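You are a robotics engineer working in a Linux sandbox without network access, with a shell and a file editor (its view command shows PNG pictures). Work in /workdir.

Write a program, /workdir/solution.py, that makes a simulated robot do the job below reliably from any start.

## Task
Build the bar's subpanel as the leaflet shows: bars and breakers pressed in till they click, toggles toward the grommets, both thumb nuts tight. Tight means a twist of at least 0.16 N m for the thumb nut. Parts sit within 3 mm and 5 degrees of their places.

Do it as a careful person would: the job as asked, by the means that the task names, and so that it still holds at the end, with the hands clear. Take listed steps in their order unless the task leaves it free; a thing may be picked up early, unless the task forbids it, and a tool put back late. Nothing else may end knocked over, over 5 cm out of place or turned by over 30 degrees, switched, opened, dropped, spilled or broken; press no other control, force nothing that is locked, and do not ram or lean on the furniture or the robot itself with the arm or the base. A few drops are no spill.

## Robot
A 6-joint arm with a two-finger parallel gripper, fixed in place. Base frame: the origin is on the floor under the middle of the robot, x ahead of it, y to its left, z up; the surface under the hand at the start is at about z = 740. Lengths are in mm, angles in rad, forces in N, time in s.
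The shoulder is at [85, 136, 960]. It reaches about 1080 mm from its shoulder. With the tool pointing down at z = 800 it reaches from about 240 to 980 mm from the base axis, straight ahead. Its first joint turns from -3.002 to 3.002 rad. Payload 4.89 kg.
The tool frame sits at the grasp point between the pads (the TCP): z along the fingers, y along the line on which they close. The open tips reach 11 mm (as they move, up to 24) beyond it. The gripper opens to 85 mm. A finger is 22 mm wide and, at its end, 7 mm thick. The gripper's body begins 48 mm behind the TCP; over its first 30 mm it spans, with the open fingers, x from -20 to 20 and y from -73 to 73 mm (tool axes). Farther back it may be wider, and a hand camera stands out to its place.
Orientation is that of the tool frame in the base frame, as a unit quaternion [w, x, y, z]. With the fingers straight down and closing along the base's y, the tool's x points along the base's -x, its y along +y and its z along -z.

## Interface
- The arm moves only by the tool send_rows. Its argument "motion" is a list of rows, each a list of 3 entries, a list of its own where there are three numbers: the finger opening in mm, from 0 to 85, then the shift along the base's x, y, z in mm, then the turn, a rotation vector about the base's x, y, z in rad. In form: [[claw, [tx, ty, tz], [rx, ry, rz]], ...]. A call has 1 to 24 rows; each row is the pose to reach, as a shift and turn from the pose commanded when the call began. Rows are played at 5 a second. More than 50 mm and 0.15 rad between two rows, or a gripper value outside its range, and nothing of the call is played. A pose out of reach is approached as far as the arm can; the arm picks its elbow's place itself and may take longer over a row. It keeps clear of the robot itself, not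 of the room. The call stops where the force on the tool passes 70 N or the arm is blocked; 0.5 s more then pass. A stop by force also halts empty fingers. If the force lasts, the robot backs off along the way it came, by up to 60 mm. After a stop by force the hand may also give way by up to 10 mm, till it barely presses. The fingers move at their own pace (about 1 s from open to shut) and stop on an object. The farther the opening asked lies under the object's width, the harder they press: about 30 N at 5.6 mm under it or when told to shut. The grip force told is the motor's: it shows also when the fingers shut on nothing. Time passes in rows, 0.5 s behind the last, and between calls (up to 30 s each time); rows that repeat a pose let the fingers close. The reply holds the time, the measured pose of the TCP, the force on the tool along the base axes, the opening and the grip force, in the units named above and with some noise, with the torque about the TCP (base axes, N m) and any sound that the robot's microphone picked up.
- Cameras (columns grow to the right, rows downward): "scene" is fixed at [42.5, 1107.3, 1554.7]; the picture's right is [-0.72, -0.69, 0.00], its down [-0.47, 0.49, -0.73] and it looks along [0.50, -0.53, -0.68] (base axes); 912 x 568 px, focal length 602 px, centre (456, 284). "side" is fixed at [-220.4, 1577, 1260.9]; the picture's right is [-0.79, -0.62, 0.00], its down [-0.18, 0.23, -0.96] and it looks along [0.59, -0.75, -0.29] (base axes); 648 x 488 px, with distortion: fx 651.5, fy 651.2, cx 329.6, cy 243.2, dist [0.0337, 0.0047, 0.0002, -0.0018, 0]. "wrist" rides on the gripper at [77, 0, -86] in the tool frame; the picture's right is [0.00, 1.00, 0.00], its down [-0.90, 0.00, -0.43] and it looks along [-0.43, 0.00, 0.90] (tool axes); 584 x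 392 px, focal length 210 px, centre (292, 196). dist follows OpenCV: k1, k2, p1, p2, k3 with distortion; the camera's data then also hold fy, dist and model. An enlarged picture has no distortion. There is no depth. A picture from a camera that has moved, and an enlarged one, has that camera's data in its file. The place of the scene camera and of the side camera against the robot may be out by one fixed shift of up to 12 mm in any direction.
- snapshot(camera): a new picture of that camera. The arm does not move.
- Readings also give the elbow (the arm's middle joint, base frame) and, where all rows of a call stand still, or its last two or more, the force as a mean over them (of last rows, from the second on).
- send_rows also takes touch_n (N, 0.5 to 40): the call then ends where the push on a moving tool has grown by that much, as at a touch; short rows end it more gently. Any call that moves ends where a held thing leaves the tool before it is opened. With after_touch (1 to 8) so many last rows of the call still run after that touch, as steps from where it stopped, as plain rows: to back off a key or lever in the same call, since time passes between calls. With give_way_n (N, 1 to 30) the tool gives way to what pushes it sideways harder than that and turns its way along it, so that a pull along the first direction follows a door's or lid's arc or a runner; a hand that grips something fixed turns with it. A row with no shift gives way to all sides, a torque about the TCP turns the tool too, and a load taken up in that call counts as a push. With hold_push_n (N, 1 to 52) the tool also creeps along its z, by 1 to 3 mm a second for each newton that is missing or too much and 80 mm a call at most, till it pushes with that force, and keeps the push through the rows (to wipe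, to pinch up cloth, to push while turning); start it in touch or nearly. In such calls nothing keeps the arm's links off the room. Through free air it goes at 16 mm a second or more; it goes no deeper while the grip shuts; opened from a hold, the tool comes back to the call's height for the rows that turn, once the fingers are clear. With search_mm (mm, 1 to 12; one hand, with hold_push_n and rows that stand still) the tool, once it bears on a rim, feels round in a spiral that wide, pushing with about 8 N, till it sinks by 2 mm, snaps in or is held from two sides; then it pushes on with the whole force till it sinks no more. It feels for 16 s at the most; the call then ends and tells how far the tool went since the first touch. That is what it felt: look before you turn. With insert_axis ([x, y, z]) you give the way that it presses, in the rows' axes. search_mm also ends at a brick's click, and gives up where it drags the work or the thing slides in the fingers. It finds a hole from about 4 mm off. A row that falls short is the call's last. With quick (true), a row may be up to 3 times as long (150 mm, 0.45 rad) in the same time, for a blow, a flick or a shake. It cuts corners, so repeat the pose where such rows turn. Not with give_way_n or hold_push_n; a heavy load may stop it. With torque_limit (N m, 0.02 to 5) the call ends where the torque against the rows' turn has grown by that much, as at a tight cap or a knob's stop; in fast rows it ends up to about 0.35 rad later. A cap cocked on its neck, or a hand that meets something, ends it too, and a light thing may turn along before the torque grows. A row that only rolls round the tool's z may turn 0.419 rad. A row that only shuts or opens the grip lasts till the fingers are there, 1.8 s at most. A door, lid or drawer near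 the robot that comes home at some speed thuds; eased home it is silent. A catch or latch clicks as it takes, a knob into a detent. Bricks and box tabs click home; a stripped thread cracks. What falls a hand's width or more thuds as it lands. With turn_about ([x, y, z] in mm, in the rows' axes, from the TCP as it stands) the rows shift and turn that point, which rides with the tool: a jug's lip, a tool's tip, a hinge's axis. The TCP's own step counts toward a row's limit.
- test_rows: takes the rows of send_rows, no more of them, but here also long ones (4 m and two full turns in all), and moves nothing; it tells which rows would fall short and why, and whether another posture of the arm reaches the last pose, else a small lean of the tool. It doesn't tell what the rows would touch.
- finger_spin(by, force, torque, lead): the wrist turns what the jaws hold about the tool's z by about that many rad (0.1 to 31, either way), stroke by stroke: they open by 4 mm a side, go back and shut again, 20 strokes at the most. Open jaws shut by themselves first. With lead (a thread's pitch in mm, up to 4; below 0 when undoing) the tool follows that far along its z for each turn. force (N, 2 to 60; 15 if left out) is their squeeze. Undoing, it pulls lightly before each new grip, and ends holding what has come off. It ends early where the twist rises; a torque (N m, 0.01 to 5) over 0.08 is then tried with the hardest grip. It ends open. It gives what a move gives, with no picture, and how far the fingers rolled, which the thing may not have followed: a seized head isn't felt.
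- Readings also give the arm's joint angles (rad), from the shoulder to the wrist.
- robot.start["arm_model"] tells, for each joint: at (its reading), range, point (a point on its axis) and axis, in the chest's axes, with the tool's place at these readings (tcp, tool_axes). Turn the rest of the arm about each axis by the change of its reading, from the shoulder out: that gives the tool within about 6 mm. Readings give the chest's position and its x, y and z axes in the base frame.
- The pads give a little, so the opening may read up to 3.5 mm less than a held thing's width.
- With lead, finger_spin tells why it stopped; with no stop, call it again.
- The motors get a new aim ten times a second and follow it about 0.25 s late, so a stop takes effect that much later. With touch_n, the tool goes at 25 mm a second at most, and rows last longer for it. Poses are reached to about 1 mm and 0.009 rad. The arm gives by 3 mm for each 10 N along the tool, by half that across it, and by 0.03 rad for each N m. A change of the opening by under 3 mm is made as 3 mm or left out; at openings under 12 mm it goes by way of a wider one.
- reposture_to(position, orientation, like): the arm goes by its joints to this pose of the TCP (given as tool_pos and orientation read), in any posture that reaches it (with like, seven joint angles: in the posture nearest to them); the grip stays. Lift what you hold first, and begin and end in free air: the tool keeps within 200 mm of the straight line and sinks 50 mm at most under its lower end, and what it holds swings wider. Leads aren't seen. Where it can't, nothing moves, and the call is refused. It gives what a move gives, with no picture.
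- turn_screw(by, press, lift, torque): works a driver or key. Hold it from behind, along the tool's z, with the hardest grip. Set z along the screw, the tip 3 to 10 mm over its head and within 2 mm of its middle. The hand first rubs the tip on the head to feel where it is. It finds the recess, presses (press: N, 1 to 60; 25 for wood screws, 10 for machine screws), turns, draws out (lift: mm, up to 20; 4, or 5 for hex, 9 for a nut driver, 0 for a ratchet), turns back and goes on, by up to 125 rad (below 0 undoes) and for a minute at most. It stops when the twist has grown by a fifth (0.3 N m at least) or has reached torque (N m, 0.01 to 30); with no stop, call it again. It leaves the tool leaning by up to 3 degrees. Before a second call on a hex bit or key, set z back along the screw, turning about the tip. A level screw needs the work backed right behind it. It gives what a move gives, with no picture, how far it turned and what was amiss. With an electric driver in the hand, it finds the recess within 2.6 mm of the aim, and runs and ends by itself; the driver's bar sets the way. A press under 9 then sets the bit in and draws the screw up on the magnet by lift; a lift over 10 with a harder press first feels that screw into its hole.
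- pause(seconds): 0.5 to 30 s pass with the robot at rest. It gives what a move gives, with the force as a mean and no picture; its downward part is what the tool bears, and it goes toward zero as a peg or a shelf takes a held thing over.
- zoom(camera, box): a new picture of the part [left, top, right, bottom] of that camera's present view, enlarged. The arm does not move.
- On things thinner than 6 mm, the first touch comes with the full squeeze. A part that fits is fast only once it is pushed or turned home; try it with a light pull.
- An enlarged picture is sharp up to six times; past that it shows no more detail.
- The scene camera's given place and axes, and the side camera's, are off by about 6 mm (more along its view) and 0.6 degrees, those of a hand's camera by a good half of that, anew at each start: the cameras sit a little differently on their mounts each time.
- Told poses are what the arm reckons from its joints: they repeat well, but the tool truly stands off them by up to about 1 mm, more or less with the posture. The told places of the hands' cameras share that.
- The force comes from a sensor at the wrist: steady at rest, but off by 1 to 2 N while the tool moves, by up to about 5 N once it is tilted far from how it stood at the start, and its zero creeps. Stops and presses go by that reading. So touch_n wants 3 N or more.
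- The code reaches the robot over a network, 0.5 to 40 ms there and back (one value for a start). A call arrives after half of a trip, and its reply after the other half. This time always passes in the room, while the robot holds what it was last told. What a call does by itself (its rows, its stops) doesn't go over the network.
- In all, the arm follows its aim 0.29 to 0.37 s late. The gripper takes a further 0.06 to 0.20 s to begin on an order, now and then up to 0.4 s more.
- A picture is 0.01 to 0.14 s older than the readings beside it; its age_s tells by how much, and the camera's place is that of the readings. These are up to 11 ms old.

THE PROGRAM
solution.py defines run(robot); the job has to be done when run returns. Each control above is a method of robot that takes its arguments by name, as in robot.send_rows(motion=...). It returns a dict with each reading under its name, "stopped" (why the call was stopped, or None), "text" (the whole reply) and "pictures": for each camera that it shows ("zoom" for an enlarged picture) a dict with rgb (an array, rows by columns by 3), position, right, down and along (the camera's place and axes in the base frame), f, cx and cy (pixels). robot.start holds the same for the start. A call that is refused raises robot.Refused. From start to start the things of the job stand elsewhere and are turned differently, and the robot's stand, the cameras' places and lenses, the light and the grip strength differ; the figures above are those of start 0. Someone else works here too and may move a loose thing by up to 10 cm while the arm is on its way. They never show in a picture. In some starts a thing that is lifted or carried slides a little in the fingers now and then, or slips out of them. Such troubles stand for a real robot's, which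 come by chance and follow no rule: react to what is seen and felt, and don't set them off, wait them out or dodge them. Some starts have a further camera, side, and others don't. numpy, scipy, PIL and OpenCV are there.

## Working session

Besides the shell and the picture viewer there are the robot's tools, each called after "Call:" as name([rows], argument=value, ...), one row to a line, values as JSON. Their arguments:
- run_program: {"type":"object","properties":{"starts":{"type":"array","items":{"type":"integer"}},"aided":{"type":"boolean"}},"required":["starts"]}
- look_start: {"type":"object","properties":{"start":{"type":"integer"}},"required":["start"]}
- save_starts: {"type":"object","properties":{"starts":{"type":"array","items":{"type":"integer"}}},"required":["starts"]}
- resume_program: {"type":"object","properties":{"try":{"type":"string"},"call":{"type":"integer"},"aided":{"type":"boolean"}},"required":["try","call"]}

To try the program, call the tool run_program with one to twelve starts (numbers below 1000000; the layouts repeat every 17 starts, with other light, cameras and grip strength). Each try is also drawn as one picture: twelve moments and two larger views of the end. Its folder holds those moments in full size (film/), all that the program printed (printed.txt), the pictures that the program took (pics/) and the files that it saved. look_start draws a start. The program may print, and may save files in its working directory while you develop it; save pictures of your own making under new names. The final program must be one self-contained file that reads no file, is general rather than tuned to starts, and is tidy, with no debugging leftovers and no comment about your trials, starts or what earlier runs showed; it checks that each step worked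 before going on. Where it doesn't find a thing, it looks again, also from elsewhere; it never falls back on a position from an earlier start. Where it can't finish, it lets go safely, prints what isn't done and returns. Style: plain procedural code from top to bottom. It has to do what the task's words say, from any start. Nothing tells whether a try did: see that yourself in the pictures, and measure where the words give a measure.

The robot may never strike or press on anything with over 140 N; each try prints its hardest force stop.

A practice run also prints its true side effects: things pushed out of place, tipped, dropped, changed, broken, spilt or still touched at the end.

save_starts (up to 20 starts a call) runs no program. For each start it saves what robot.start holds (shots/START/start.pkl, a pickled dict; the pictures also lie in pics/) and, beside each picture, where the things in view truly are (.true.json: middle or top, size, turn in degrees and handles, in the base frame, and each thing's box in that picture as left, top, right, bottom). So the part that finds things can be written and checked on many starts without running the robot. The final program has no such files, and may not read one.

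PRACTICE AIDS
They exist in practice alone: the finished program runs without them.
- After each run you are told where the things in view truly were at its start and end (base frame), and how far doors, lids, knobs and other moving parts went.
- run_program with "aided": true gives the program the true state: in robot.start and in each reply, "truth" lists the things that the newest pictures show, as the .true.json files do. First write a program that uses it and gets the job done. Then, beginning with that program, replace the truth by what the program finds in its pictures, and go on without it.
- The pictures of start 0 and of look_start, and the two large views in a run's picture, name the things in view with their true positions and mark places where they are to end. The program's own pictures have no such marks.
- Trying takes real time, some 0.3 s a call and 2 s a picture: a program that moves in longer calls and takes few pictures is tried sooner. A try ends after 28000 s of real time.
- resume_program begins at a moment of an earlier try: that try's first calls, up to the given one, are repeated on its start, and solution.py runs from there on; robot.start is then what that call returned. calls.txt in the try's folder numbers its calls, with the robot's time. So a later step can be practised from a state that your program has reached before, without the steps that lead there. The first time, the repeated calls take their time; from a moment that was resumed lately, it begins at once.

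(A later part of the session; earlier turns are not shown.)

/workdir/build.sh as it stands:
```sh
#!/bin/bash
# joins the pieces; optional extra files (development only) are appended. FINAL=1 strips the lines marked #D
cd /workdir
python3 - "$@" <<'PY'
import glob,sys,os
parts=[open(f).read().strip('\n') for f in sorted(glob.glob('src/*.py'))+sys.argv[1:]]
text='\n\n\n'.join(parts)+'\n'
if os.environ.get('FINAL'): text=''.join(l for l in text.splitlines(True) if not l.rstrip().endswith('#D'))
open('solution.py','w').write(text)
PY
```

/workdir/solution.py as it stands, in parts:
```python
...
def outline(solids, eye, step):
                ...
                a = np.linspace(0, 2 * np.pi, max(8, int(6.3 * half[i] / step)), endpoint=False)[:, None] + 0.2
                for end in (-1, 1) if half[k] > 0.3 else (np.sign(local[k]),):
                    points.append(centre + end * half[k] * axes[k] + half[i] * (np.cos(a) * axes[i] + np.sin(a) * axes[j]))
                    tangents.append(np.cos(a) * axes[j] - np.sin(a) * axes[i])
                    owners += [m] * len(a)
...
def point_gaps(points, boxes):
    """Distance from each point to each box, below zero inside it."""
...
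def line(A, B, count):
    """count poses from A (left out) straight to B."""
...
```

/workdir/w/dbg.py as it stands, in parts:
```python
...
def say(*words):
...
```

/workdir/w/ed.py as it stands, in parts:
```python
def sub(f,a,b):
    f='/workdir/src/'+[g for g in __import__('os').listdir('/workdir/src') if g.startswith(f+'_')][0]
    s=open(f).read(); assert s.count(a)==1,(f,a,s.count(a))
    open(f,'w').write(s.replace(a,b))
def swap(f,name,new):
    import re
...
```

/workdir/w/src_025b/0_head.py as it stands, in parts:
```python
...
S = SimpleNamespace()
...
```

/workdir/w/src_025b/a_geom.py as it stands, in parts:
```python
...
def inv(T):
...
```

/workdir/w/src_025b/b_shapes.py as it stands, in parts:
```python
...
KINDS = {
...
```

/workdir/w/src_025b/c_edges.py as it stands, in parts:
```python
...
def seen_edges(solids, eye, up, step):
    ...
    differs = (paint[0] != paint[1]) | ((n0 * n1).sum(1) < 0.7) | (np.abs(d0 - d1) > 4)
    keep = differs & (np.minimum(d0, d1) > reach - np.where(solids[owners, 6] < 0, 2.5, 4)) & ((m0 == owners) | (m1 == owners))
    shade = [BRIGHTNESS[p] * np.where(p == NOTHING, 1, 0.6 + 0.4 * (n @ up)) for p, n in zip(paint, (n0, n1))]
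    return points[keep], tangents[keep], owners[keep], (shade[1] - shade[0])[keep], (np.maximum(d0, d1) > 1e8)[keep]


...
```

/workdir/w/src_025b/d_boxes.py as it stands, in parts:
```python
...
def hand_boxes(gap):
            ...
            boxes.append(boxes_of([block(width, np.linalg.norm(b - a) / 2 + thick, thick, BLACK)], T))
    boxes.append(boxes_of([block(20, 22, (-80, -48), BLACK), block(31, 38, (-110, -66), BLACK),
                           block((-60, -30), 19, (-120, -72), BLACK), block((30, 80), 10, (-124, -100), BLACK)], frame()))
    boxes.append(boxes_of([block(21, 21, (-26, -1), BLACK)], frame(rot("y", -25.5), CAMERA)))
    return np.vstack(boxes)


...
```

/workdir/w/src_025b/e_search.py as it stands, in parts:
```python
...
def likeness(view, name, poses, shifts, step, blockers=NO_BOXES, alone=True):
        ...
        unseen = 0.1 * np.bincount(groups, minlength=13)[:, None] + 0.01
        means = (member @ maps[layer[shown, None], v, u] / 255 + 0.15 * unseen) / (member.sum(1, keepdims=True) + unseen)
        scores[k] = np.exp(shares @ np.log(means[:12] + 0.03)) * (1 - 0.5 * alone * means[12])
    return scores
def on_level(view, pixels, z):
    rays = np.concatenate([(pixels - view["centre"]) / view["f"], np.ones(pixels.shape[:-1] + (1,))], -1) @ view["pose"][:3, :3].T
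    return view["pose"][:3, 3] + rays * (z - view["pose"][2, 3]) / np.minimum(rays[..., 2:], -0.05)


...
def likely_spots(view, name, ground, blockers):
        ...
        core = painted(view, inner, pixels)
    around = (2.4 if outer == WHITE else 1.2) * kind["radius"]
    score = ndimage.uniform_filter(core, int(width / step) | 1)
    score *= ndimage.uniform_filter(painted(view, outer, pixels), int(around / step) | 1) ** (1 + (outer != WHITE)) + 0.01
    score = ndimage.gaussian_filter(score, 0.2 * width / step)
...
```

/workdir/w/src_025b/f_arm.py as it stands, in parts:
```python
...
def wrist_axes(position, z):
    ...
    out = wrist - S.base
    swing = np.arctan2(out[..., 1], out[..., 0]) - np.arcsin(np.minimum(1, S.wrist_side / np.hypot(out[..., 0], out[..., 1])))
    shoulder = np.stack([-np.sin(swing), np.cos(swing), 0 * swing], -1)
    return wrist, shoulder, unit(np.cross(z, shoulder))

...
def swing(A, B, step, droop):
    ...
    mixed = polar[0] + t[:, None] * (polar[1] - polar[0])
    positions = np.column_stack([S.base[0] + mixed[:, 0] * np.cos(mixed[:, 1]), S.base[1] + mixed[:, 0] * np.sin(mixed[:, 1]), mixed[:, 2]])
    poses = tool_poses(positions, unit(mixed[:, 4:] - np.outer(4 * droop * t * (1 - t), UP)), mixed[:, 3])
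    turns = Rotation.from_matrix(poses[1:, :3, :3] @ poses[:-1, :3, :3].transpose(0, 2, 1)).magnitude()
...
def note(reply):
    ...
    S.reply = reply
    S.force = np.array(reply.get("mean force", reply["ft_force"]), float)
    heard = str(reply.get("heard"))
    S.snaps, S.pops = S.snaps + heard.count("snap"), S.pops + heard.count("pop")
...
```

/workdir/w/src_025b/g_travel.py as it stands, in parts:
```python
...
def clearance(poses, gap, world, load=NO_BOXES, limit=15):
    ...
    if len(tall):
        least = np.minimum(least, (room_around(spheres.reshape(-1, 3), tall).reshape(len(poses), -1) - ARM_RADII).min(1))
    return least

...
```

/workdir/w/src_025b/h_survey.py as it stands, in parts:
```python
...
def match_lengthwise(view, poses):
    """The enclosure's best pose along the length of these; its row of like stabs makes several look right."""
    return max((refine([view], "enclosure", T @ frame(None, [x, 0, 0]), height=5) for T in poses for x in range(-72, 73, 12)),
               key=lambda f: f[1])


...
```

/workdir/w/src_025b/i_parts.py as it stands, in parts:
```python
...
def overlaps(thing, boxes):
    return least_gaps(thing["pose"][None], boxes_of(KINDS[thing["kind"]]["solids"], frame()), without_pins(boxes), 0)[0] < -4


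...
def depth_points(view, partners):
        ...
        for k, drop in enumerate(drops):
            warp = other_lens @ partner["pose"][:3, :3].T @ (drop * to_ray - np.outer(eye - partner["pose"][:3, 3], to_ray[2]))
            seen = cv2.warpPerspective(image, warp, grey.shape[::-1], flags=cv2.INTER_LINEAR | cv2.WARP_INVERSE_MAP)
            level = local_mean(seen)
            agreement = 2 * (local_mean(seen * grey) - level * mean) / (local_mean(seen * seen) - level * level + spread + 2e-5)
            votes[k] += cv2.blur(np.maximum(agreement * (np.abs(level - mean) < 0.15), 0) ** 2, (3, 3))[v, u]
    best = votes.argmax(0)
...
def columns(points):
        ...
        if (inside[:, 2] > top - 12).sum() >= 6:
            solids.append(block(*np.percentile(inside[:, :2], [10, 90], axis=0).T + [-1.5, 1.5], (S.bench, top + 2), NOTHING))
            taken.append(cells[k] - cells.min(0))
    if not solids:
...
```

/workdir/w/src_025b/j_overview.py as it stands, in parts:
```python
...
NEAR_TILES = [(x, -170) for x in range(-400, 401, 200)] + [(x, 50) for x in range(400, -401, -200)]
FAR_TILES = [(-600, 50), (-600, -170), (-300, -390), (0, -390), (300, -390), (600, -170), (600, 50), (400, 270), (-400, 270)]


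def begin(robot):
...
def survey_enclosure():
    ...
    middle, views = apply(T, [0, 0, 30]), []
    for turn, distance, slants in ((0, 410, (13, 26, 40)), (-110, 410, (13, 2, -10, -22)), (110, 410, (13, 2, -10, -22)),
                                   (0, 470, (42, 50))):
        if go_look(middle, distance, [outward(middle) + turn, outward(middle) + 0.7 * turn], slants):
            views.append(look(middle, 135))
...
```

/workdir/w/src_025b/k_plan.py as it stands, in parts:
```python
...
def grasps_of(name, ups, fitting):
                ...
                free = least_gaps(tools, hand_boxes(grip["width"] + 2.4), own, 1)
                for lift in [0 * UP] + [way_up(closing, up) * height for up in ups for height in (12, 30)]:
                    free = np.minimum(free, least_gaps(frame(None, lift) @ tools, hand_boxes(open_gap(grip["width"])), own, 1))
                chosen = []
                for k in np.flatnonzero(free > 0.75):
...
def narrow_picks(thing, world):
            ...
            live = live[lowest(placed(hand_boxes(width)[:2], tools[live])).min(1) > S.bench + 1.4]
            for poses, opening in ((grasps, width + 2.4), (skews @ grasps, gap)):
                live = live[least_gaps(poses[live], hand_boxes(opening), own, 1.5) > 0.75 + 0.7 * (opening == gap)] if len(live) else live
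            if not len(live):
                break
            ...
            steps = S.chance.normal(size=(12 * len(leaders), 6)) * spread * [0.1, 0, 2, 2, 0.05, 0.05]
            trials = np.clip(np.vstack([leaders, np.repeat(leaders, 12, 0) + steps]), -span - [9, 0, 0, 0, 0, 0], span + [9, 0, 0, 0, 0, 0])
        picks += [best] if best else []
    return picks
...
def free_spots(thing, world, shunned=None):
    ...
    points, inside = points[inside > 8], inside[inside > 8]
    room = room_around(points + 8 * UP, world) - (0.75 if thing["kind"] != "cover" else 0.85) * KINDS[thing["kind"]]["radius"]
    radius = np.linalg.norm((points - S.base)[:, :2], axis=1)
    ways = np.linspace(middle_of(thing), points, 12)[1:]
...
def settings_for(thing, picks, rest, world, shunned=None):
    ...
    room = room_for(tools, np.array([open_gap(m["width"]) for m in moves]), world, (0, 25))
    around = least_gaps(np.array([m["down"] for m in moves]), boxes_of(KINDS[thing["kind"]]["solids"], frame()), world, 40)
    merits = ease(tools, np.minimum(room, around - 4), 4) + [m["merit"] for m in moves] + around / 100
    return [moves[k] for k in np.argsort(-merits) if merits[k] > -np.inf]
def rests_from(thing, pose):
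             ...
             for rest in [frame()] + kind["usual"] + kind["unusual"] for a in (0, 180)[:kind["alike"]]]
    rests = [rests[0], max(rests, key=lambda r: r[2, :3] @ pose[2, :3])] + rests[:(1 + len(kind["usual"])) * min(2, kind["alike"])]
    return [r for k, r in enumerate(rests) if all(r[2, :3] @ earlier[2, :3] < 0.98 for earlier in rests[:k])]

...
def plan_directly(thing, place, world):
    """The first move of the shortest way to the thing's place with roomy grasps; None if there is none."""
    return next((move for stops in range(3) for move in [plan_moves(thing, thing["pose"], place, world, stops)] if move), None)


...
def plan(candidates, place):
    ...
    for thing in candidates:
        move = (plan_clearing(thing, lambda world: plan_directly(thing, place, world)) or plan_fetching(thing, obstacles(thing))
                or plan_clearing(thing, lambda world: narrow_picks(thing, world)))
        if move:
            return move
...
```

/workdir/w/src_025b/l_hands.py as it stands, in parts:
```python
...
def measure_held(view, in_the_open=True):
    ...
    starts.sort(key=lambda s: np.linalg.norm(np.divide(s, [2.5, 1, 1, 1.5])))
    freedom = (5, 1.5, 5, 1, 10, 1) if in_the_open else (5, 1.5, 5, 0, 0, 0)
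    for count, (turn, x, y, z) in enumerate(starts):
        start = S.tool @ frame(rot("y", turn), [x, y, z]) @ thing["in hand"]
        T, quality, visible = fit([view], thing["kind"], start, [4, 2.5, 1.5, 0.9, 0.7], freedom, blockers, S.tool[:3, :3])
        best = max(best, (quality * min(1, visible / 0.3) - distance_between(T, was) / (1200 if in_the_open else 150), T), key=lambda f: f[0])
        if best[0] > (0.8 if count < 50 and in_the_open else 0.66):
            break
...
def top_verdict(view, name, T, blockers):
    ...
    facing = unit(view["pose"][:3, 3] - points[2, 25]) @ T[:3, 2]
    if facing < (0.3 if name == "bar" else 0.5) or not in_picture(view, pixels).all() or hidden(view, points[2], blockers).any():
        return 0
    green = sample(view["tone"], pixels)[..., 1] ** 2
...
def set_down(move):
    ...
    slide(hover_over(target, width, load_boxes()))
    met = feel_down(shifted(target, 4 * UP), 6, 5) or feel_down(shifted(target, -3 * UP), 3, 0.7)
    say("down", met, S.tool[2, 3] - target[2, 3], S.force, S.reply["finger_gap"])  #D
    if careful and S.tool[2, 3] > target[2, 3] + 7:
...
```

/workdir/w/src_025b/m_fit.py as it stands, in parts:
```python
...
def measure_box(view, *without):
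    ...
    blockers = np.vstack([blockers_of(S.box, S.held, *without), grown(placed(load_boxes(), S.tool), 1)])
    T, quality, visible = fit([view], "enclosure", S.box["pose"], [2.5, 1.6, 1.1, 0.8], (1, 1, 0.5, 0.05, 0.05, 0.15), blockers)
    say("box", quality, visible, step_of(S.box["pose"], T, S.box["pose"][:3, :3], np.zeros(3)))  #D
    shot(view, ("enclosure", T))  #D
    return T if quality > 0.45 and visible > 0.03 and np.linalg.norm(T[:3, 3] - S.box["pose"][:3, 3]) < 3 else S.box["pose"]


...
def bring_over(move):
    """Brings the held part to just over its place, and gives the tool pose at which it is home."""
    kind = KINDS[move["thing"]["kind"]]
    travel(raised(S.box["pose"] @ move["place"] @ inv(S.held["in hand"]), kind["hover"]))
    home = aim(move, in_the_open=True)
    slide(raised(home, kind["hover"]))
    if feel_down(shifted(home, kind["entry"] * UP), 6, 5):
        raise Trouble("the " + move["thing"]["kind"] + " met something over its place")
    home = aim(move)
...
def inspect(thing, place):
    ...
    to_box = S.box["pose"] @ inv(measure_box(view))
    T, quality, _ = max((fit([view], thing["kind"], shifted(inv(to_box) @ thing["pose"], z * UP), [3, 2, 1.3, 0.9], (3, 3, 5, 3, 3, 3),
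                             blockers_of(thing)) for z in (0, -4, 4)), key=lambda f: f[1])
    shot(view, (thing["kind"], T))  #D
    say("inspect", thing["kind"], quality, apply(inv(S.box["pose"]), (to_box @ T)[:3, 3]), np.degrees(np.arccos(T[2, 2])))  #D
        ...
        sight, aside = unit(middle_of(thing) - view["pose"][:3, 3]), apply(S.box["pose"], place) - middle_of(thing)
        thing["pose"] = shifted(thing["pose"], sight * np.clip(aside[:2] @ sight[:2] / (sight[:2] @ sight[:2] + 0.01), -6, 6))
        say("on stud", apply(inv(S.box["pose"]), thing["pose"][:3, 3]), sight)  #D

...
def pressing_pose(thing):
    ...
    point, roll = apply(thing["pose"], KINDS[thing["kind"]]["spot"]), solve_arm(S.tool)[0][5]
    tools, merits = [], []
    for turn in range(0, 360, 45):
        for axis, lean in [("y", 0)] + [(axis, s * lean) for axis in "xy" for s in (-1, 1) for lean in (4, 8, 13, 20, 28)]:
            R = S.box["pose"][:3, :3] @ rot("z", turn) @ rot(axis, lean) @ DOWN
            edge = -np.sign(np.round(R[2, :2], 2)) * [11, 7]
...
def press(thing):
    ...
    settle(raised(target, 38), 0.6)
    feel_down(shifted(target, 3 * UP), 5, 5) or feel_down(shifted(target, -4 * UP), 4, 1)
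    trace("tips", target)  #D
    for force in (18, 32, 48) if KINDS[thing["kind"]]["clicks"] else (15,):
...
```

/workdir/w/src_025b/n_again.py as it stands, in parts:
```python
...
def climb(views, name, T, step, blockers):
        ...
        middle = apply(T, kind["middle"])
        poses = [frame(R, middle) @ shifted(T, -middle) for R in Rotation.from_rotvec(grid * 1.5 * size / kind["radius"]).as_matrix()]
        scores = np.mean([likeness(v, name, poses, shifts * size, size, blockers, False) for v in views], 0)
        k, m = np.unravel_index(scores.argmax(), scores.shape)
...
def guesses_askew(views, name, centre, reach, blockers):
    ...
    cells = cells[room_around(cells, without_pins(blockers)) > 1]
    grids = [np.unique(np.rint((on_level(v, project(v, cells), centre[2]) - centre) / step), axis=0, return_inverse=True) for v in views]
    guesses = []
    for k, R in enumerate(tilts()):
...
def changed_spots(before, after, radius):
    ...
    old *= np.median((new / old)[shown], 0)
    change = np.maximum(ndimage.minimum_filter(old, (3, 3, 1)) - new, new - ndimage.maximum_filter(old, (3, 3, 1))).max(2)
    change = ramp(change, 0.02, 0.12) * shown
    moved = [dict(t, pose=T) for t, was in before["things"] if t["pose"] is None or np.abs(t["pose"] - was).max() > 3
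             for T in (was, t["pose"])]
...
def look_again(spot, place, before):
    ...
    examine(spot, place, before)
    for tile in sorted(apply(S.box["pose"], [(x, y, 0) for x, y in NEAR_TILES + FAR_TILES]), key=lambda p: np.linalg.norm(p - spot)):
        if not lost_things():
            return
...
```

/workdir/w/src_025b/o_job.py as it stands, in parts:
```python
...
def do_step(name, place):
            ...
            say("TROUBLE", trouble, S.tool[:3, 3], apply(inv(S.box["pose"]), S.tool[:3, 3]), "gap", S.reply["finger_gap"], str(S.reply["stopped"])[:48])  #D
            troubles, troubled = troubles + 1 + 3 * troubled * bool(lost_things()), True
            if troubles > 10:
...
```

```bash
cd /workdir/w; cat > e26.py <<'EOF'
from ed import *
sub('c','''    keep = differs & (np.minimum(d0, d1) > reach - np.where(solids[owners, 6] < 0, 2.5, 4)) & ((m0 == owners) | (m1 == owners))
''','''    in_front = np.minimum(d0, d1) > reach - np.where(solids[owners, 6] < 0, 2.5, 4)
    keep = differs & in_front & ((m0 == owners) | (m1 == owners))
''')
sub('d','''    boxes.append(boxes_of([block(20, 22, (-80, -48), BLACK), block(31, 38, (-110, -66), BLACK),
                           block((-60, -30), 19, (-120, -72), BLACK), block((30, 80), 10, (-124, -100), BLACK)], frame()))
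''','''    body = [block(20, 22, (-80, -48), BLACK), block(31, 38, (-110, -66), BLACK),
            block((-60, -30), 19, (-120, -72), BLACK), block((30, 80), 10, (-124, -100), BLACK)]
    boxes.append(boxes_of(body, frame()))
''')
sub('e','''        means = (member @ maps[layer[shown, None], v, u] / 255 + 0.15 * unseen) / (member.sum(1, keepdims=True) + unseen)
''','''        sums = member @ maps[layer[shown, None], v, u] / 255
        means = (sums + 0.15 * unseen) / (member.sum(1, keepdims=True) + unseen)
''')
sub('e','''    rays = np.concatenate([(pixels - view["centre"]) / view["f"], np.ones(pixels.shape[:-1] + (1,))], -1) @ view["pose"][:3, :3].T
''','''    rays = np.concatenate([(pixels - view["centre"]) / view["f"], np.ones(pixels.shape[:-1] + (1,))], -1)
    rays = rays @ view["pose"][:3, :3].T
''')
sub('e','''    around = (2.4 if outer == WHITE else 1.2) * kind["radius"]
''','''    around, power = (2.4 * kind["radius"], 1) if outer == WHITE else (1.2 * kind["radius"], 2)
''')
sub('e','int(around / step) | 1) ** (1 + (outer != WHITE)) + 0.01','int(around / step) | 1) ** power + 0.01')
sub('g','''        least = np.minimum(least, (room_around(spheres.reshape(-1, 3), tall).reshape(len(poses), -1) - ARM_RADII).min(1))
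''','''        room = room_around(spheres.reshape(-1, 3), tall).reshape(len(poses), -1)
        least = np.minimum(least, (room - ARM_RADII).min(1))
''')
sub('h','''    return max((refine([view], "enclosure", T @ frame(None, [x, 0, 0]), height=5) for T in poses for x in range(-72, 73, 12)),
               key=lambda f: f[1])
''','''    trials = [T @ frame(None, [x, 0, 0]) for T in poses for x in range(-72, 73, 12)]
    return max((refine([view], "enclosure", T, height=5) for T in trials), key=lambda f: f[1])
''')
sub('i','''    return least_gaps(thing["pose"][None], boxes_of(KINDS[thing["kind"]]["solids"], frame()), without_pins(boxes), 0)[0] < -4
''','''    own = boxes_of(KINDS[thing["kind"]]["solids"], frame())
    return least_gaps(thing["pose"][None], own, without_pins(boxes), 0)[0] < -4
''')
sub('i','''            solids.append(block(*np.percentile(inside[:, :2], [10, 90], axis=0).T + [-1.5, 1.5], (S.bench, top + 2), NOTHING))
''','''            x, y = np.percentile(inside[:, :2], [10, 90], axis=0).T + [-1.5, 1.5]
            solids.append(block(x, y, (S.bench, top + 2), NOTHING))
''')
sub('i','''            warp = other_lens @ partner["pose"][:3, :3].T @ (drop * to_ray - np.outer(eye - partner["pose"][:3, 3], to_ray[2]))
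''','''            to_level = drop * to_ray - np.outer(eye - partner["pose"][:3, 3], to_ray[2])
            warp = other_lens @ partner["pose"][:3, :3].T @ to_level
''')
sub('i','''            agreement = 2 * (local_mean(seen * grey) - level * mean) / (local_mean(seen * seen) - level * level + spread + 2e-5)
''','''            spreads = local_mean(seen * seen) - level * level + spread + 2e-5
            agreement = 2 * (local_mean(seen * grey) - level * mean) / spreads
''')
sub('j','''FAR_TILES = [(-600, 50), (-600, -170), (-300, -390), (0, -390), (300, -390), (600, -170), (600, 50), (400, 270), (-400, 270)]
''','''FAR_TILES = [(-600, 50), (-600, -170), (-300, -390), (0, -390), (300, -390),
             (600, -170), (600, 50), (400, 270), (-400, 270)]
''')
sub('j','''    for turn, distance, slants in ((0, 410, (13, 26, 40)), (-110, 410, (13, 2, -10, -22)), (110, 410, (13, 2, -10, -22)),
                                   (0, 470, (42, 50))):
''','''    for turn, distance, slants in ((0, 410, (13, 26, 40)), (-110, 410, (13, 2, -10, -22)),
                                   (110, 410, (13, 2, -10, -22)), (0, 470, (42, 50))):
''')
sub('k','''                for lift in [0 * UP] + [way_up(closing, up) * height for up in ups for height in (12, 30)]:
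                    free = np.minimum(free, least_gaps(frame(None, lift) @ tools, hand_boxes(open_gap(grip["width"])), own, 1))
''','''                open_hand = hand_boxes(open_gap(grip["width"]))
                for lift in [0 * UP] + [way_up(closing, up) * height for up in ups for height in (12, 30)]:
                    free = np.minimum(free, least_gaps(frame(None, lift) @ tools, open_hand, own, 1))
''')
sub('k','''            for poses, opening in ((grasps, width + 2.4), (skews @ grasps, gap)):
                live = live[least_gaps(poses[live], hand_boxes(opening), own, 1.5) > 0.75 + 0.7 * (opening == gap)] if len(live) else live
''','''            for poses, opening, least in ((grasps, width + 2.4, 0.75), (skews @ grasps, gap, 1.45)):
                live = live[least_gaps(poses[live], hand_boxes(opening), own, 1.5) > least] if len(live) else live
''')
sub('k','''            trials = np.clip(np.vstack([leaders, np.repeat(leaders, 12, 0) + steps]), -span - [9, 0, 0, 0, 0, 0], span + [9, 0, 0, 0, 0, 0])
''','''            trials = np.vstack([leaders, np.repeat(leaders, 12, 0) + steps])
            trials[:, 1:] = np.clip(trials[:, 1:], -span[1:], span[1:])
''')
sub('k','''    around = least_gaps(np.array([m["down"] for m in moves]), boxes_of(KINDS[thing["kind"]]["solids"], frame()), world, 40)
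''','''    own = boxes_of(KINDS[thing["kind"]]["solids"], frame())
    around = least_gaps(np.array([m["down"] for m in moves]), own, world, 40)
''')
sub('k','''    return next((move for stops in range(3) for move in [plan_moves(thing, thing["pose"], place, world, stops)] if move), None)
''','''    return next(filter(None, (plan_moves(thing, thing["pose"], place, world, stops) for stops in range(3))), None)
''')
sub('k','''    room = room_around(points + 8 * UP, world) - (0.75 if thing["kind"] != "cover" else 0.85) * KINDS[thing["kind"]]["radius"]
''','''    size = (0.85 if thing["kind"] == "cover" else 0.75) * KINDS[thing["kind"]]["radius"]
    room = room_around(points + 8 * UP, world) - size
''')
sub('k','''    rests = [rests[0], max(rests, key=lambda r: r[2, :3] @ pose[2, :3])] + rests[:(1 + len(kind["usual"])) * min(2, kind["alike"])]
''','''    as_it_lies = max(rests, key=lambda r: r[2, :3] @ pose[2, :3])
    rests = [rests[0], as_it_lies] + rests[:(1 + len(kind["usual"])) * min(2, kind["alike"])]
''')
sub('k','''        move = (plan_clearing(thing, lambda world: plan_directly(thing, place, world)) or plan_fetching(thing, obstacles(thing))
''','''        move = (plan_clearing(thing, lambda world: plan_directly(thing, place, world))
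                or plan_fetching(thing, obstacles(thing))
''')
sub('l','''        best = max(best, (quality * min(1, visible / 0.3) - distance_between(T, was) / (1200 if in_the_open else 150), T), key=lambda f: f[0])
''','''        merit = quality * min(1, visible / 0.3) - distance_between(T, was) / (1200 if in_the_open else 150)
        best = max(best, (merit, T), key=lambda f: f[0])
''')
sub('l','''    freedom = (5, 1.5, 5, 1, 10, 1) if in_the_open else (5, 1.5, 5, 0, 0, 0)
''','''    windows, freedom = [4, 2.5, 1.5, 0.9, 0.7], (5, 1.5, 5, 1, 10, 1) if in_the_open else (5, 1.5, 5, 0, 0, 0)
''')
sub('l','start, [4, 2.5, 1.5, 0.9, 0.7], freedom,','start, windows, freedom,')
sub('l','''    if facing < (0.3 if name == "bar" else 0.5) or not in_picture(view, pixels).all() or hidden(view, points[2], blockers).any():
''','''    shown = in_picture(view, pixels).all() and not hidden(view, points[2], blockers).any()
    if not shown or facing < (0.3 if name == "bar" else 0.5):
''')
sub('m','''    T, quality, visible = fit([view], "enclosure", S.box["pose"], [2.5, 1.6, 1.1, 0.8], (1, 1, 0.5, 0.05, 0.05, 0.15), blockers)
''','''    freedom = (1, 1, 0.5, 0.05, 0.05, 0.15)
    T, quality, visible = fit([view], "enclosure", S.box["pose"], [2.5, 1.6, 1.1, 0.8], freedom, blockers)
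''')
sub('m','''    return T if quality > 0.45 and visible > 0.03 and np.linalg.norm(T[:3, 3] - S.box["pose"][:3, 3]) < 3 else S.box["pose"]
''','''    sound = quality > 0.45 and visible > 0.03 and np.linalg.norm(T[:3, 3] - S.box["pose"][:3, 3]) < 3
    return T if sound else S.box["pose"]
''')
sub('m','''    T, quality, _ = max((fit([view], thing["kind"], shifted(inv(to_box) @ thing["pose"], z * UP), [3, 2, 1.3, 0.9], (3, 3, 5, 3, 3, 3),
                             blockers_of(thing)) for z in (0, -4, 4)), key=lambda f: f[1])
''','''    starts = [shifted(inv(to_box) @ thing["pose"], z * UP) for z in (0, -4, 4)]
    fits = [fit([view], thing["kind"], T, [3, 2, 1.3, 0.9], (3, 3, 5, 3, 3, 3), blockers_of(thing)) for T in starts]
    T, quality, _ = max(fits, key=lambda f: f[1])
''')
sub('m','''        thing["pose"] = shifted(thing["pose"], sight * np.clip(aside[:2] @ sight[:2] / (sight[:2] @ sight[:2] + 0.01), -6, 6))
''','''        farther = aside[:2] @ sight[:2] / (sight[:2] @ sight[:2] + 0.01)
        thing["pose"] = shifted(thing["pose"], sight * np.clip(farther, -6, 6))
''')
sub('m','''    tools, merits = [], []
    for turn in range(0, 360, 45):
        for axis, lean in [("y", 0)] + [(axis, s * lean) for axis in "xy" for s in (-1, 1) for lean in (4, 8, 13, 20, 28)]:
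''','''    leans = [("y", 0)] + [(axis, s * lean) for axis in "xy" for s in (-1, 1) for lean in (4, 8, 13, 20, 28)]
    tools, merits = [], []
    for turn in range(0, 360, 45):
        for axis, lean in leans:
''')
sub('n','''        poses = [frame(R, middle) @ shifted(T, -middle) for R in Rotation.from_rotvec(grid * 1.5 * size / kind["radius"]).as_matrix()]
''','''        turns = Rotation.from_rotvec(grid * 1.5 * size / kind["radius"]).as_matrix()
        poses = [frame(R, middle) @ shifted(T, -middle) for R in turns]
''')
sub('n','''    grids = [np.unique(np.rint((on_level(v, project(v, cells), centre[2]) - centre) / step), axis=0, return_inverse=True) for v in views]
''','''    behind = [on_level(v, project(v, cells), centre[2]) for v in views]
    grids = [np.unique(np.rint((points - centre) / step), axis=0, return_inverse=True) for points in behind]
''')
sub('n','''    change = np.maximum(ndimage.minimum_filter(old, (3, 3, 1)) - new, new - ndimage.maximum_filter(old, (3, 3, 1))).max(2)
    change = ramp(change, 0.02, 0.12) * shown
''','''    darker, brighter = ndimage.minimum_filter(old, (3, 3, 1)) - new, new - ndimage.maximum_filter(old, (3, 3, 1))
    change = ramp(np.maximum(darker, brighter).max(2), 0.02, 0.12) * shown
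''')
sub('n','''    for tile in sorted(apply(S.box["pose"], [(x, y, 0) for x, y in NEAR_TILES + FAR_TILES]), key=lambda p: np.linalg.norm(p - spot)):
''','''    tiles = apply(S.box["pose"], [(x, y, 0) for x, y in NEAR_TILES + FAR_TILES])
    for tile in sorted(tiles, key=lambda p: np.linalg.norm(p - spot)):
''')
sub('f','''    swing = np.arctan2(out[..., 1], out[..., 0]) - np.arcsin(np.minimum(1, S.wrist_side / np.hypot(out[..., 0], out[..., 1])))
    shoulder = np.stack([-np.sin(swing), np.cos(swing), 0 * swing], -1)
''','''    aside = np.arcsin(np.minimum(1, S.wrist_side / np.hypot(out[..., 0], out[..., 1])))
    turn = np.arctan2(out[..., 1], out[..., 0]) - aside
    shoulder = np.stack([-np.sin(turn), np.cos(turn), 0 * turn], -1)
''')
sub('f','''    positions = np.column_stack([S.base[0] + mixed[:, 0] * np.cos(mixed[:, 1]), S.base[1] + mixed[:, 0] * np.sin(mixed[:, 1]), mixed[:, 2]])
''','''    radius, angle, height = mixed[:, :3].T
    positions = np.column_stack([S.base[0] + radius * np.cos(angle), S.base[1] + radius * np.sin(angle), height])
''')
# stand-off from the neighbour
sub('m','''    """Brings the held part to just over its place, and gives the tool pose at which it is home."""
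''','''    """Brings the held part to just over its place, and gives the tool pose at which it is home.

    A breaker comes down a little to the right, clear of the one before it.
    """
''')
sub('m','''    home = aim(move, in_the_open=True)
    slide(raised(home, kind["hover"]))
    if feel_down(shifted(home, kind["entry"] * UP), 6, 5):
''','''    aside = 2 * S.box["pose"][:3, 0] * move["thing"]["kind"].endswith("breaker")
    near = shifted(aim(move, in_the_open=True), aside)
    slide(raised(near, kind["hover"]))
    if feel_down(shifted(near, kind["entry"] * UP), 6, 5):
''')
sub('o','''            troubles, troubled = troubles''','''            print("Trying again:", trouble)
            troubles, troubled = troubles''')
EOF
python3 e26.py && python3 wrap.py -w; cd ..; grep -n '.\{121,\}' src/*.py | grep -v '#D$'
```

```text
src/c_edges.py:52:                    points.append(centre + end * half[k] * axes[k] + half[i] * (np.cos(a) * axes[i] + np.sin(a) * axes[j]))
src/d_boxes.py:95:    boxes = boxes[(point_gaps(poses[:, :3, 3], boxes) < (np.linalg.norm(shapes[:, :3], axis=1) + span).max() + limit).any(0)]
src/e_search.py:5:    """The kind's visible edge points at pose T, each with the picture's edge next to it; those in glare count little."""
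src/e_search.py:192:    """Tries the kind in each way of resting and at each turn within reach of a spot; gives (score, pose), best first."""
src/j_overview.py:39:    """Betters the camera's calibration by views from close over the enclosure, between which only the last joint turns."""
src/k_plan.py:16:    """For fingers along z with their tips at these offsets from the grip's centre: the share of a full hold, and its lever."""
src/k_plan.py:43:    """The kind's grasps that work with each of these directions of the part up: (grip, tool in the part's frame, merit)."""
src/k_plan.py:117:    """Grasps from rows of: angle about the closing line, side of the camera, depth and side offset of the tips, two skews.
src/k_plan.py:134:    """For a part in a tight corner: each grip's grasp with the most room, sought among shallow and slightly skew ones too."""
src/l_hands.py:108:    """Lowers the open fingers to the target; where they meet something, they are lifted and tried a little to the side."""
src/m_fit.py:8:    """The enclosure's pose as the hand's camera sees it from here; the arm's reckoning differs a little with its posture."""
src/m_fit.py:49:    One that stops too high has slid in the fingers or landed on a rim; from a rim it is lifted and tried a little to the side.
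src/m_fit.py:95:    One picture tells direction better than distance, so a thumb nut is taken to be where the line of sight passes its stud.
src/m_fit.py:127:    """The tool pose in which the lowest edge of the shut finger tips is on the part's spot, with room to push it down."""
src/m_fit.py:189:    """Spins the thumb nut down its thread, with the hand kept over it; tells whether it took the twist twice running."""
src/n_again.py:28:    """Rough poses of the kind, a few for each face that may be up, with its middle within reach of the centre's plumb line.
src/n_again.py:30:    Each view scores each turn on a level grid; a cell in space takes the scores of the points that it hides in the views.
src/n_again.py:81:    """The work seen from high above, or from the same place as before, with the poses that the things are thought to have."""
src/n_again.py:116:    """Poses of a part of the kind that may lie turned any way round a point, or at its place, with how well they suit."""
src/n_again.py:133:    """Searches for a missing part: as it usually rests in the views, and then turned any way where something has changed."""
src/o_job.py:43:    """The next move toward getting one of the loose parts to the place; what has fallen into the enclosure comes first."""
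```

```bash
cd /workdir/w; cat > e27.py <<'EOF'
from ed import *
sub('c','''                for end in (-1, 1) if half[k] > 0.3 else (np.sign(local[k]),):
                    points.append(centre + end * half[k] * axes[k] + half[i] * (np.cos(a) * axes[i] + np.sin(a) * axes[j]))
''','''                ring = half[i] * (np.cos(a) * axes[i] + np.sin(a) * axes[j])
                for end in (-1, 1) if half[k] > 0.3 else (np.sign(local[k]),):
                    points.append(centre + end * half[k] * axes[k] + ring)
''')
sub('d','''    boxes = boxes[(point_gaps(poses[:, :3, 3], boxes) < (np.linalg.norm(shapes[:, :3], axis=1) + span).max() + limit).any(0)]
''','''    reach = (np.linalg.norm(shapes[:, :3], axis=1) + span).max() + limit
    boxes = boxes[(point_gaps(poses[:, :3, 3], boxes) < reach).any(0)]
''')
sub('e',"each with the picture's edge next to it; those in glare count little.","each with the picture's edge next to it; glare counts little.")
sub('e',"Tries the kind in each way of resting and at each turn within reach of a spot; gives (score, pose), best first.","Tries the kind in each rest and at each turn within reach of a spot; gives (score, pose), best first.")
sub('j',"Betters the camera's calibration by views from close over the enclosure, between which only the last joint turns.","Betters the camera's calibration by close views of the enclosure, between which only the last joint turns.")
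sub('k',"For fingers along z with their tips at these offsets from the grip's centre: the share of a full hold, and its lever.","For fingers along z with their tips so far from the grip's centre: the share of a full hold, and its lever.")
sub('k',"The kind's grasps that work with each of these directions of the part up: (grip, tool in the part's frame, merit).","The grasps that work with each of these directions of the part up: (grip, tool in the part's frame, merit).")
sub('k',"Grasps from rows of: angle about the closing line, side of the camera, depth and side offset of the tips, two skews.","Grasps from rows of: angle about the closing line, side of the camera, two offsets of the tips, two skews.")
sub('k',"For a part in a tight corner: each grip's grasp with the most room, sought among shallow and slightly skew ones too.","For a part in a tight corner: each grip's grasp with the most room, even if it is shallow or slightly skew.")
sub('l',"Lowers the open fingers to the target; where they meet something, they are lifted and tried a little to the side.","Lowers the open fingers to the target; where they meet something, they are tried a little to the side.")
sub('m',"The enclosure's pose as the hand's camera sees it from here; the arm's reckoning differs a little with its posture.","The enclosure's pose as seen from here; the arm's reckoning differs a little with its posture.")
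sub('m',"One that stops too high has slid in the fingers or landed on a rim; from a rim it is lifted and tried a little to the side.","One that stops too high has slid in the fingers or landed on a rim; it is then tried a little to the side.")
sub('m',"One picture tells direction better than distance, so a thumb nut is taken to be where the line of sight passes its stud.","A picture tells direction better than distance, so a thumb nut is where the line of sight passes its stud.")
sub('m',"The tool pose in which the lowest edge of the shut finger tips is on the part's spot, with room to push it down.","The tool pose with the lowest edge of the shut finger tips on the part's spot, and room to push it down.")
sub('m',"Spins the thumb nut down its thread, with the hand kept over it; tells whether it took the twist twice running.","Spins the thumb nut down, with the hand kept over it; tells whether it took the twist twice running.")
sub('n',"Rough poses of the kind, a few for each face that may be up, with its middle within reach of the centre's plumb line.","Rough poses of the kind, a few for each face that may be up, within reach of the centre's plumb line.")
sub('n',"Each view scores each turn on a level grid; a cell in space takes the scores of the points that it hides in the views.","Each view scores each turn on a level grid; a cell in space takes the scores of the points that it hides.")
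sub('n',"The work seen from high above, or from the same place as before, with the poses that the things are thought to have.","The work seen from high above, or from the same place as before, with the things' poses as now known.")
sub('n',"Poses of a part of the kind that may lie turned any way round a point, or at its place, with how well they suit.","Poses of a part that may lie turned any way round a point, or at its place, with how well they suit.")
sub('n',"Searches for a missing part: as it usually rests in the views, and then turned any way where something has changed.","Searches for a missing part: first as it usually rests, then turned any way where something has changed.")
sub('o',"The next move toward getting one of the loose parts to the place; what has fallen into the enclosure comes first.","The next move toward getting one of the loose parts to the place; what fell into the enclosure comes first.")
EOF
python3 e27.py; cd ..; grep -n '.\{121,\}' src/*.py | grep -v '#D$'; FINAL=1 ./build.sh; python3 w/undef.py; python3 -m pyflakes solution.py 2>&1 | head; grep -nE "say\(|shot\(|trace\(|#D|open\(|time\." solution.py; cd w; cat mock.py | head -40
```

```text
undefined set() unused set()
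python3.13: No module named pyflakes
"""runs the recovery code offline with a perfect arm and stored pictures"""
from cases import *
import dev
exec(open('dbg.py').read().replace('with open("log.txt", "a") as f: print(f"{S.reply[\'t\']:.0f}s", *map(short, words), file=f)','print(*map(short,words))').replace('cv2.imwrite(f"s{SHOTS[0]:03d}_{S.reply[\'t\']:.0f}.jpg"','cv2.imwrite("mock.jpg"'),dev.__dict__)
class Robot:
    class Refused(Exception): pass
    width=0;declines=0
    def rep(s,T,gap):
        q=Rotation.from_matrix(T[:3,:3]).as_quat()
        return {'t':0,'orientation':[q[3],*q[:3]],'tool_pos':T[:3,3].tolist(),'ft_force':[0,0,0],'finger_gap':max(gap,s.width),'finger_force':25*(gap<=s.width),'stopped':None,'text':'','joint angles':[0]*7}
    def send_rows(s,motion,**k):
        assert 1<=len(motion)<=24
        M=np.array([[0]*6]+[[*r[1],*r[2]] for r in motion]);assert np.linalg.norm(np.diff(M[:,:3],axis=0),axis=1).max()<50
        g,p,r=motion[-1]
        if s.declines and len(motion)>8: s.declines-=1;g,p,r=motion[len(motion)//2]
        return s.rep(frame(Rotation.from_rotvec(r).as_matrix()@S.tool[:3,:3],S.tool[:3,3]+p),g)
    def pause(s,seconds): return s.rep(S.tool,S.gap)
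d=open_case(f'/workdir/runs/018_start{sys.argv[1][:2]}/case{sys.argv[1][3:]}.pkl');S.robot=Robot();S.held=None;S.gap=85.
thing=lost_things()[0];thing['pose']=frame(None,apply(S.box['pose'],[250,-100,0]));S.tool=d['wide'][0]['tool']
queue=[d['first'][0]]+d['wide']+[d['again'][0]]+d['close']*9
dev.look=lambda *a:queue.pop(0)
S.robot.declines=1
before=overview();thing['pose']=None
look_again(d['spot'],d['place'],before)
print('found',middle_of(thing)-d['true']['centre'])
m=next_move([thing],d['place']);S.robot.width=m['width']
dev.look=lambda *a:d['close'][0]
print(check_from_above(m));take(m)
dev.measure_held=lambda v:None
set_down(m);print('ok')
take(next_move([thing],d['place']));S.spot=S.tool[:3,3];free_hand();withdraw();print('done')
```

```bash
cd /workdir; python3 - <<'EOF'
import ast,re
src=open('solution.py').read();t=ast.parse(src)
for f in [n for n in ast.walk(t) if isinstance(n,ast.FunctionDef)]:
    st={n.id for n in ast.walk(f) if isinstance(n,ast.Name) and isinstance(n.ctx,ast.Store)}|{a.arg for a in f.args.args}|{h.name for h in ast.walk(f) if isinstance(h,ast.ExceptHandler) and h.name}
    ld={n.id for n in ast.walk(f) if isinstance(n,ast.Name) and isinstance(n.ctx,ast.Load)}
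    u=st-ld-{'_'}
    if u: print(f.name,u)
w={n.attr for n in ast.walk(t) if isinstance(n,ast.Attribute) and isinstance(n.value,ast.Name) and n.value.id=='S' and isinstance(n.ctx,ast.Store)}
r={n.attr for n in ast.walk(t) if isinstance(n,ast.Attribute) and isinstance(n.value,ast.Name) and n.value.id=='S' and isinstance(n.ctx,ast.Load)}
print(w-r,r-w)
print(len(src.splitlines()))
EOF
cd w && time OMP_NUM_THREADS=1 python3 mock.py 80/05 2>&1 | tail -12; cat t8.py | head -30
```

```text
set_down {'met'}
{'force'} set()
2376
closely main breaker (-90.56 -130.18 40) ((0.27 (-82.2 -34.18 74.91) 161.29) (0.26 (-80.85 -58.83 91.24) 149.49))
closely main breaker (-23.34 -2.05 40) ((0.64 (-31.62 -7.31 43.5) 77.92) (0.64 (-31.61 -7.31 43.51) 77.92))
found [-0.84 -0.33 -0.37]
take main breaker 43.4 0.62 (0 0 0.1 -0 -0.1 0) lean 10.42 
True
shut 43.4 25 (0 0 0)
down False -3 (0 0 0) 43.4
ok
shut 43.4 25 (0 0 0)
down False -3 (0 0 0) 43.4
done
peak MB 217 cpu 133
from dev import *
S.chance=np.random.default_rng(0);S.variety=0
for f in sys.argv[1:]:
    d=load2(f);print(f)
    if len(S.clutter)>1:
        c=S.clutter[:-1];q=apply(inv(S.box['pose']),c[:,:3]);S.clutter=np.vstack([c[(q[:,0]>380)&(abs(q[:,1]+20)<50)],S.clutter[-1:]])
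    for t in S.things:
        if t['kind']=='thumb nut':
            T=t['pose'];l=unit(np.cross(UP,T[:3,2]));t['pose']=frame(np.column_stack([l,np.cross(T[:3,2],l),T[:3,2]]),T[:3,3])
    for name,place in STEPS:
        out=[];t0=time.time()
        for k in range(6):
            cand=[t for t in S.things if t['kind']==name and not t['placed']][:1 if name=='bar' else 2]
            try: m=plan(cand,place)
            except Trouble as e: out.append(str(e));cand[0].update(placed=True,pose=S.box['pose']@frame(None,place));break
            t=m['thing'];A=t["pose"]@m["skew"]@m["grasp"];P=S.box['pose']@m['place'] if 'place' in m else m['down'];B=P@m['grasp']
            lean=lambda T:np.degrees(np.arccos(-T[2,2]))*np.sign(T[2,0]+1e-3)
            w=obstacles(t)
            out.append(f"[{chr(33)*int(m['gap']<open_gap(m['width']))}{t['kind'][:3]} w{m['width']:.0f} {lean(A):.0f}>{lean(B):.0f} r{room_for(A[None],np.array([m['gap']]),w)[0]:.0f},{room_for(B[None],np.array([m['width']+6]),w)[0]:.0f}"+(f" @{apply(inv(S.box['pose']),P[:3,3])[:2].round()}]" if 'down' in m else ']'))
            t['pose']=P
            if 'place' in m: t['placed']=True;break
        print('  ',' '.join(out),f'{time.time()-t0:.0f}s',flush=True)
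real	2m13.529s
user	2m12.551s
sys	0m0.163s
```

```bash
cd /workdir/w; cat > e28.py <<'EOF'
from ed import *
sub('f','''reply["ft_force"]), float)
''','''reply["ft_force"]), float)  #D
''')
sub('l','''    met = feel_down(shifted(target, 4 * UP), 6, 5) or feel_down(shifted(target, -3 * UP), 3, 0.7)
    say("down", met, ''','''    if not feel_down(shifted(target, 4 * UP), 6, 5):
        feel_down(shifted(target, -3 * UP), 3, 0.7)
    say("down", ''')
sub('m','''    feel_down(shifted(target, 3 * UP), 5, 5) or feel_down(shifted(target, -4 * UP), 4, 1)
''','''    if not feel_down(shifted(target, 3 * UP), 5, 5):
        feel_down(shifted(target, -4 * UP), 4, 1)
''')
EOF
python3 e28.py; cd ..; ./build.sh w/dbg.py; python3 w/undef.py; cd w; time OMP_NUM_THREADS=1 timeout 400 python3 t8.py ../runs/025_start131/state.pkl | cut -c1-150; cp -r ../src src_026
```

```text
undefined set() unused set()
../runs/025_start131/state.pkl
   [blu w72 0>0 r15,14 @[ -35. -168.]] [bar w17 0>0 r15,15 @[314. -36.]] [bar w54 45>-45 r15,7 @[305. -34.]] [bar w54 0>0 r15,4] 10s
   [bar w54 0>0 r15,15 @[260. -67.]] [bar w54 -30>60 r15,7 @[305. -34.]] [bar w54 0>0 r15,4] 2s
   [mai w72 45>-45 r15,12 @[289. -51.]] [mai w43 0>0 r15,15] 1s
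   [red w43 30>-60 r4,15 @[289. -68.]] [red w43 0>0 r15,7] 1s
   [blu w72 0>0 r12,15 @[316. -48.]] [blu w72 45>-45 r15,15 @[289. -68.]] [blu w43 0>0 r15,7] 3s
   [yel w72 -30>60 r7,9 @[289. -68.]] [yel w43 0>0 r15,7] 1s
   [blu w72 -0>0 r15,15 @[334. -82.]] [blu w72 -30>60 r5,12 @[289. -68.]] [blu w43 0>0 r15,7] 2s
   [red w72 -0>0 r15,15 @[302. -14.]] [red w72 -30>60 r14,12 @[297.  43.]] [red w43 0>0 r15,7] 3s
   [gro w16 0>0 r15,9] 0s
   [gro w16 0>0 r15,9] 0s
   [cov w7 0>0 r8,7] 1s
   [thu w24 -30>53 r15,15 @[288.  17.]] [thu w24 0>0 r15,13] 2s
   [!thu w24 9>5 r4,15 @[202. -61.]] [thu w24 37>-45 r15,15 @[297.  26.]] [thu w24 0>0 r15,13] 6s
peak MB 113 cpu 33
real	0m33.913s
user	0m32.501s
sys	0m0.984s
```

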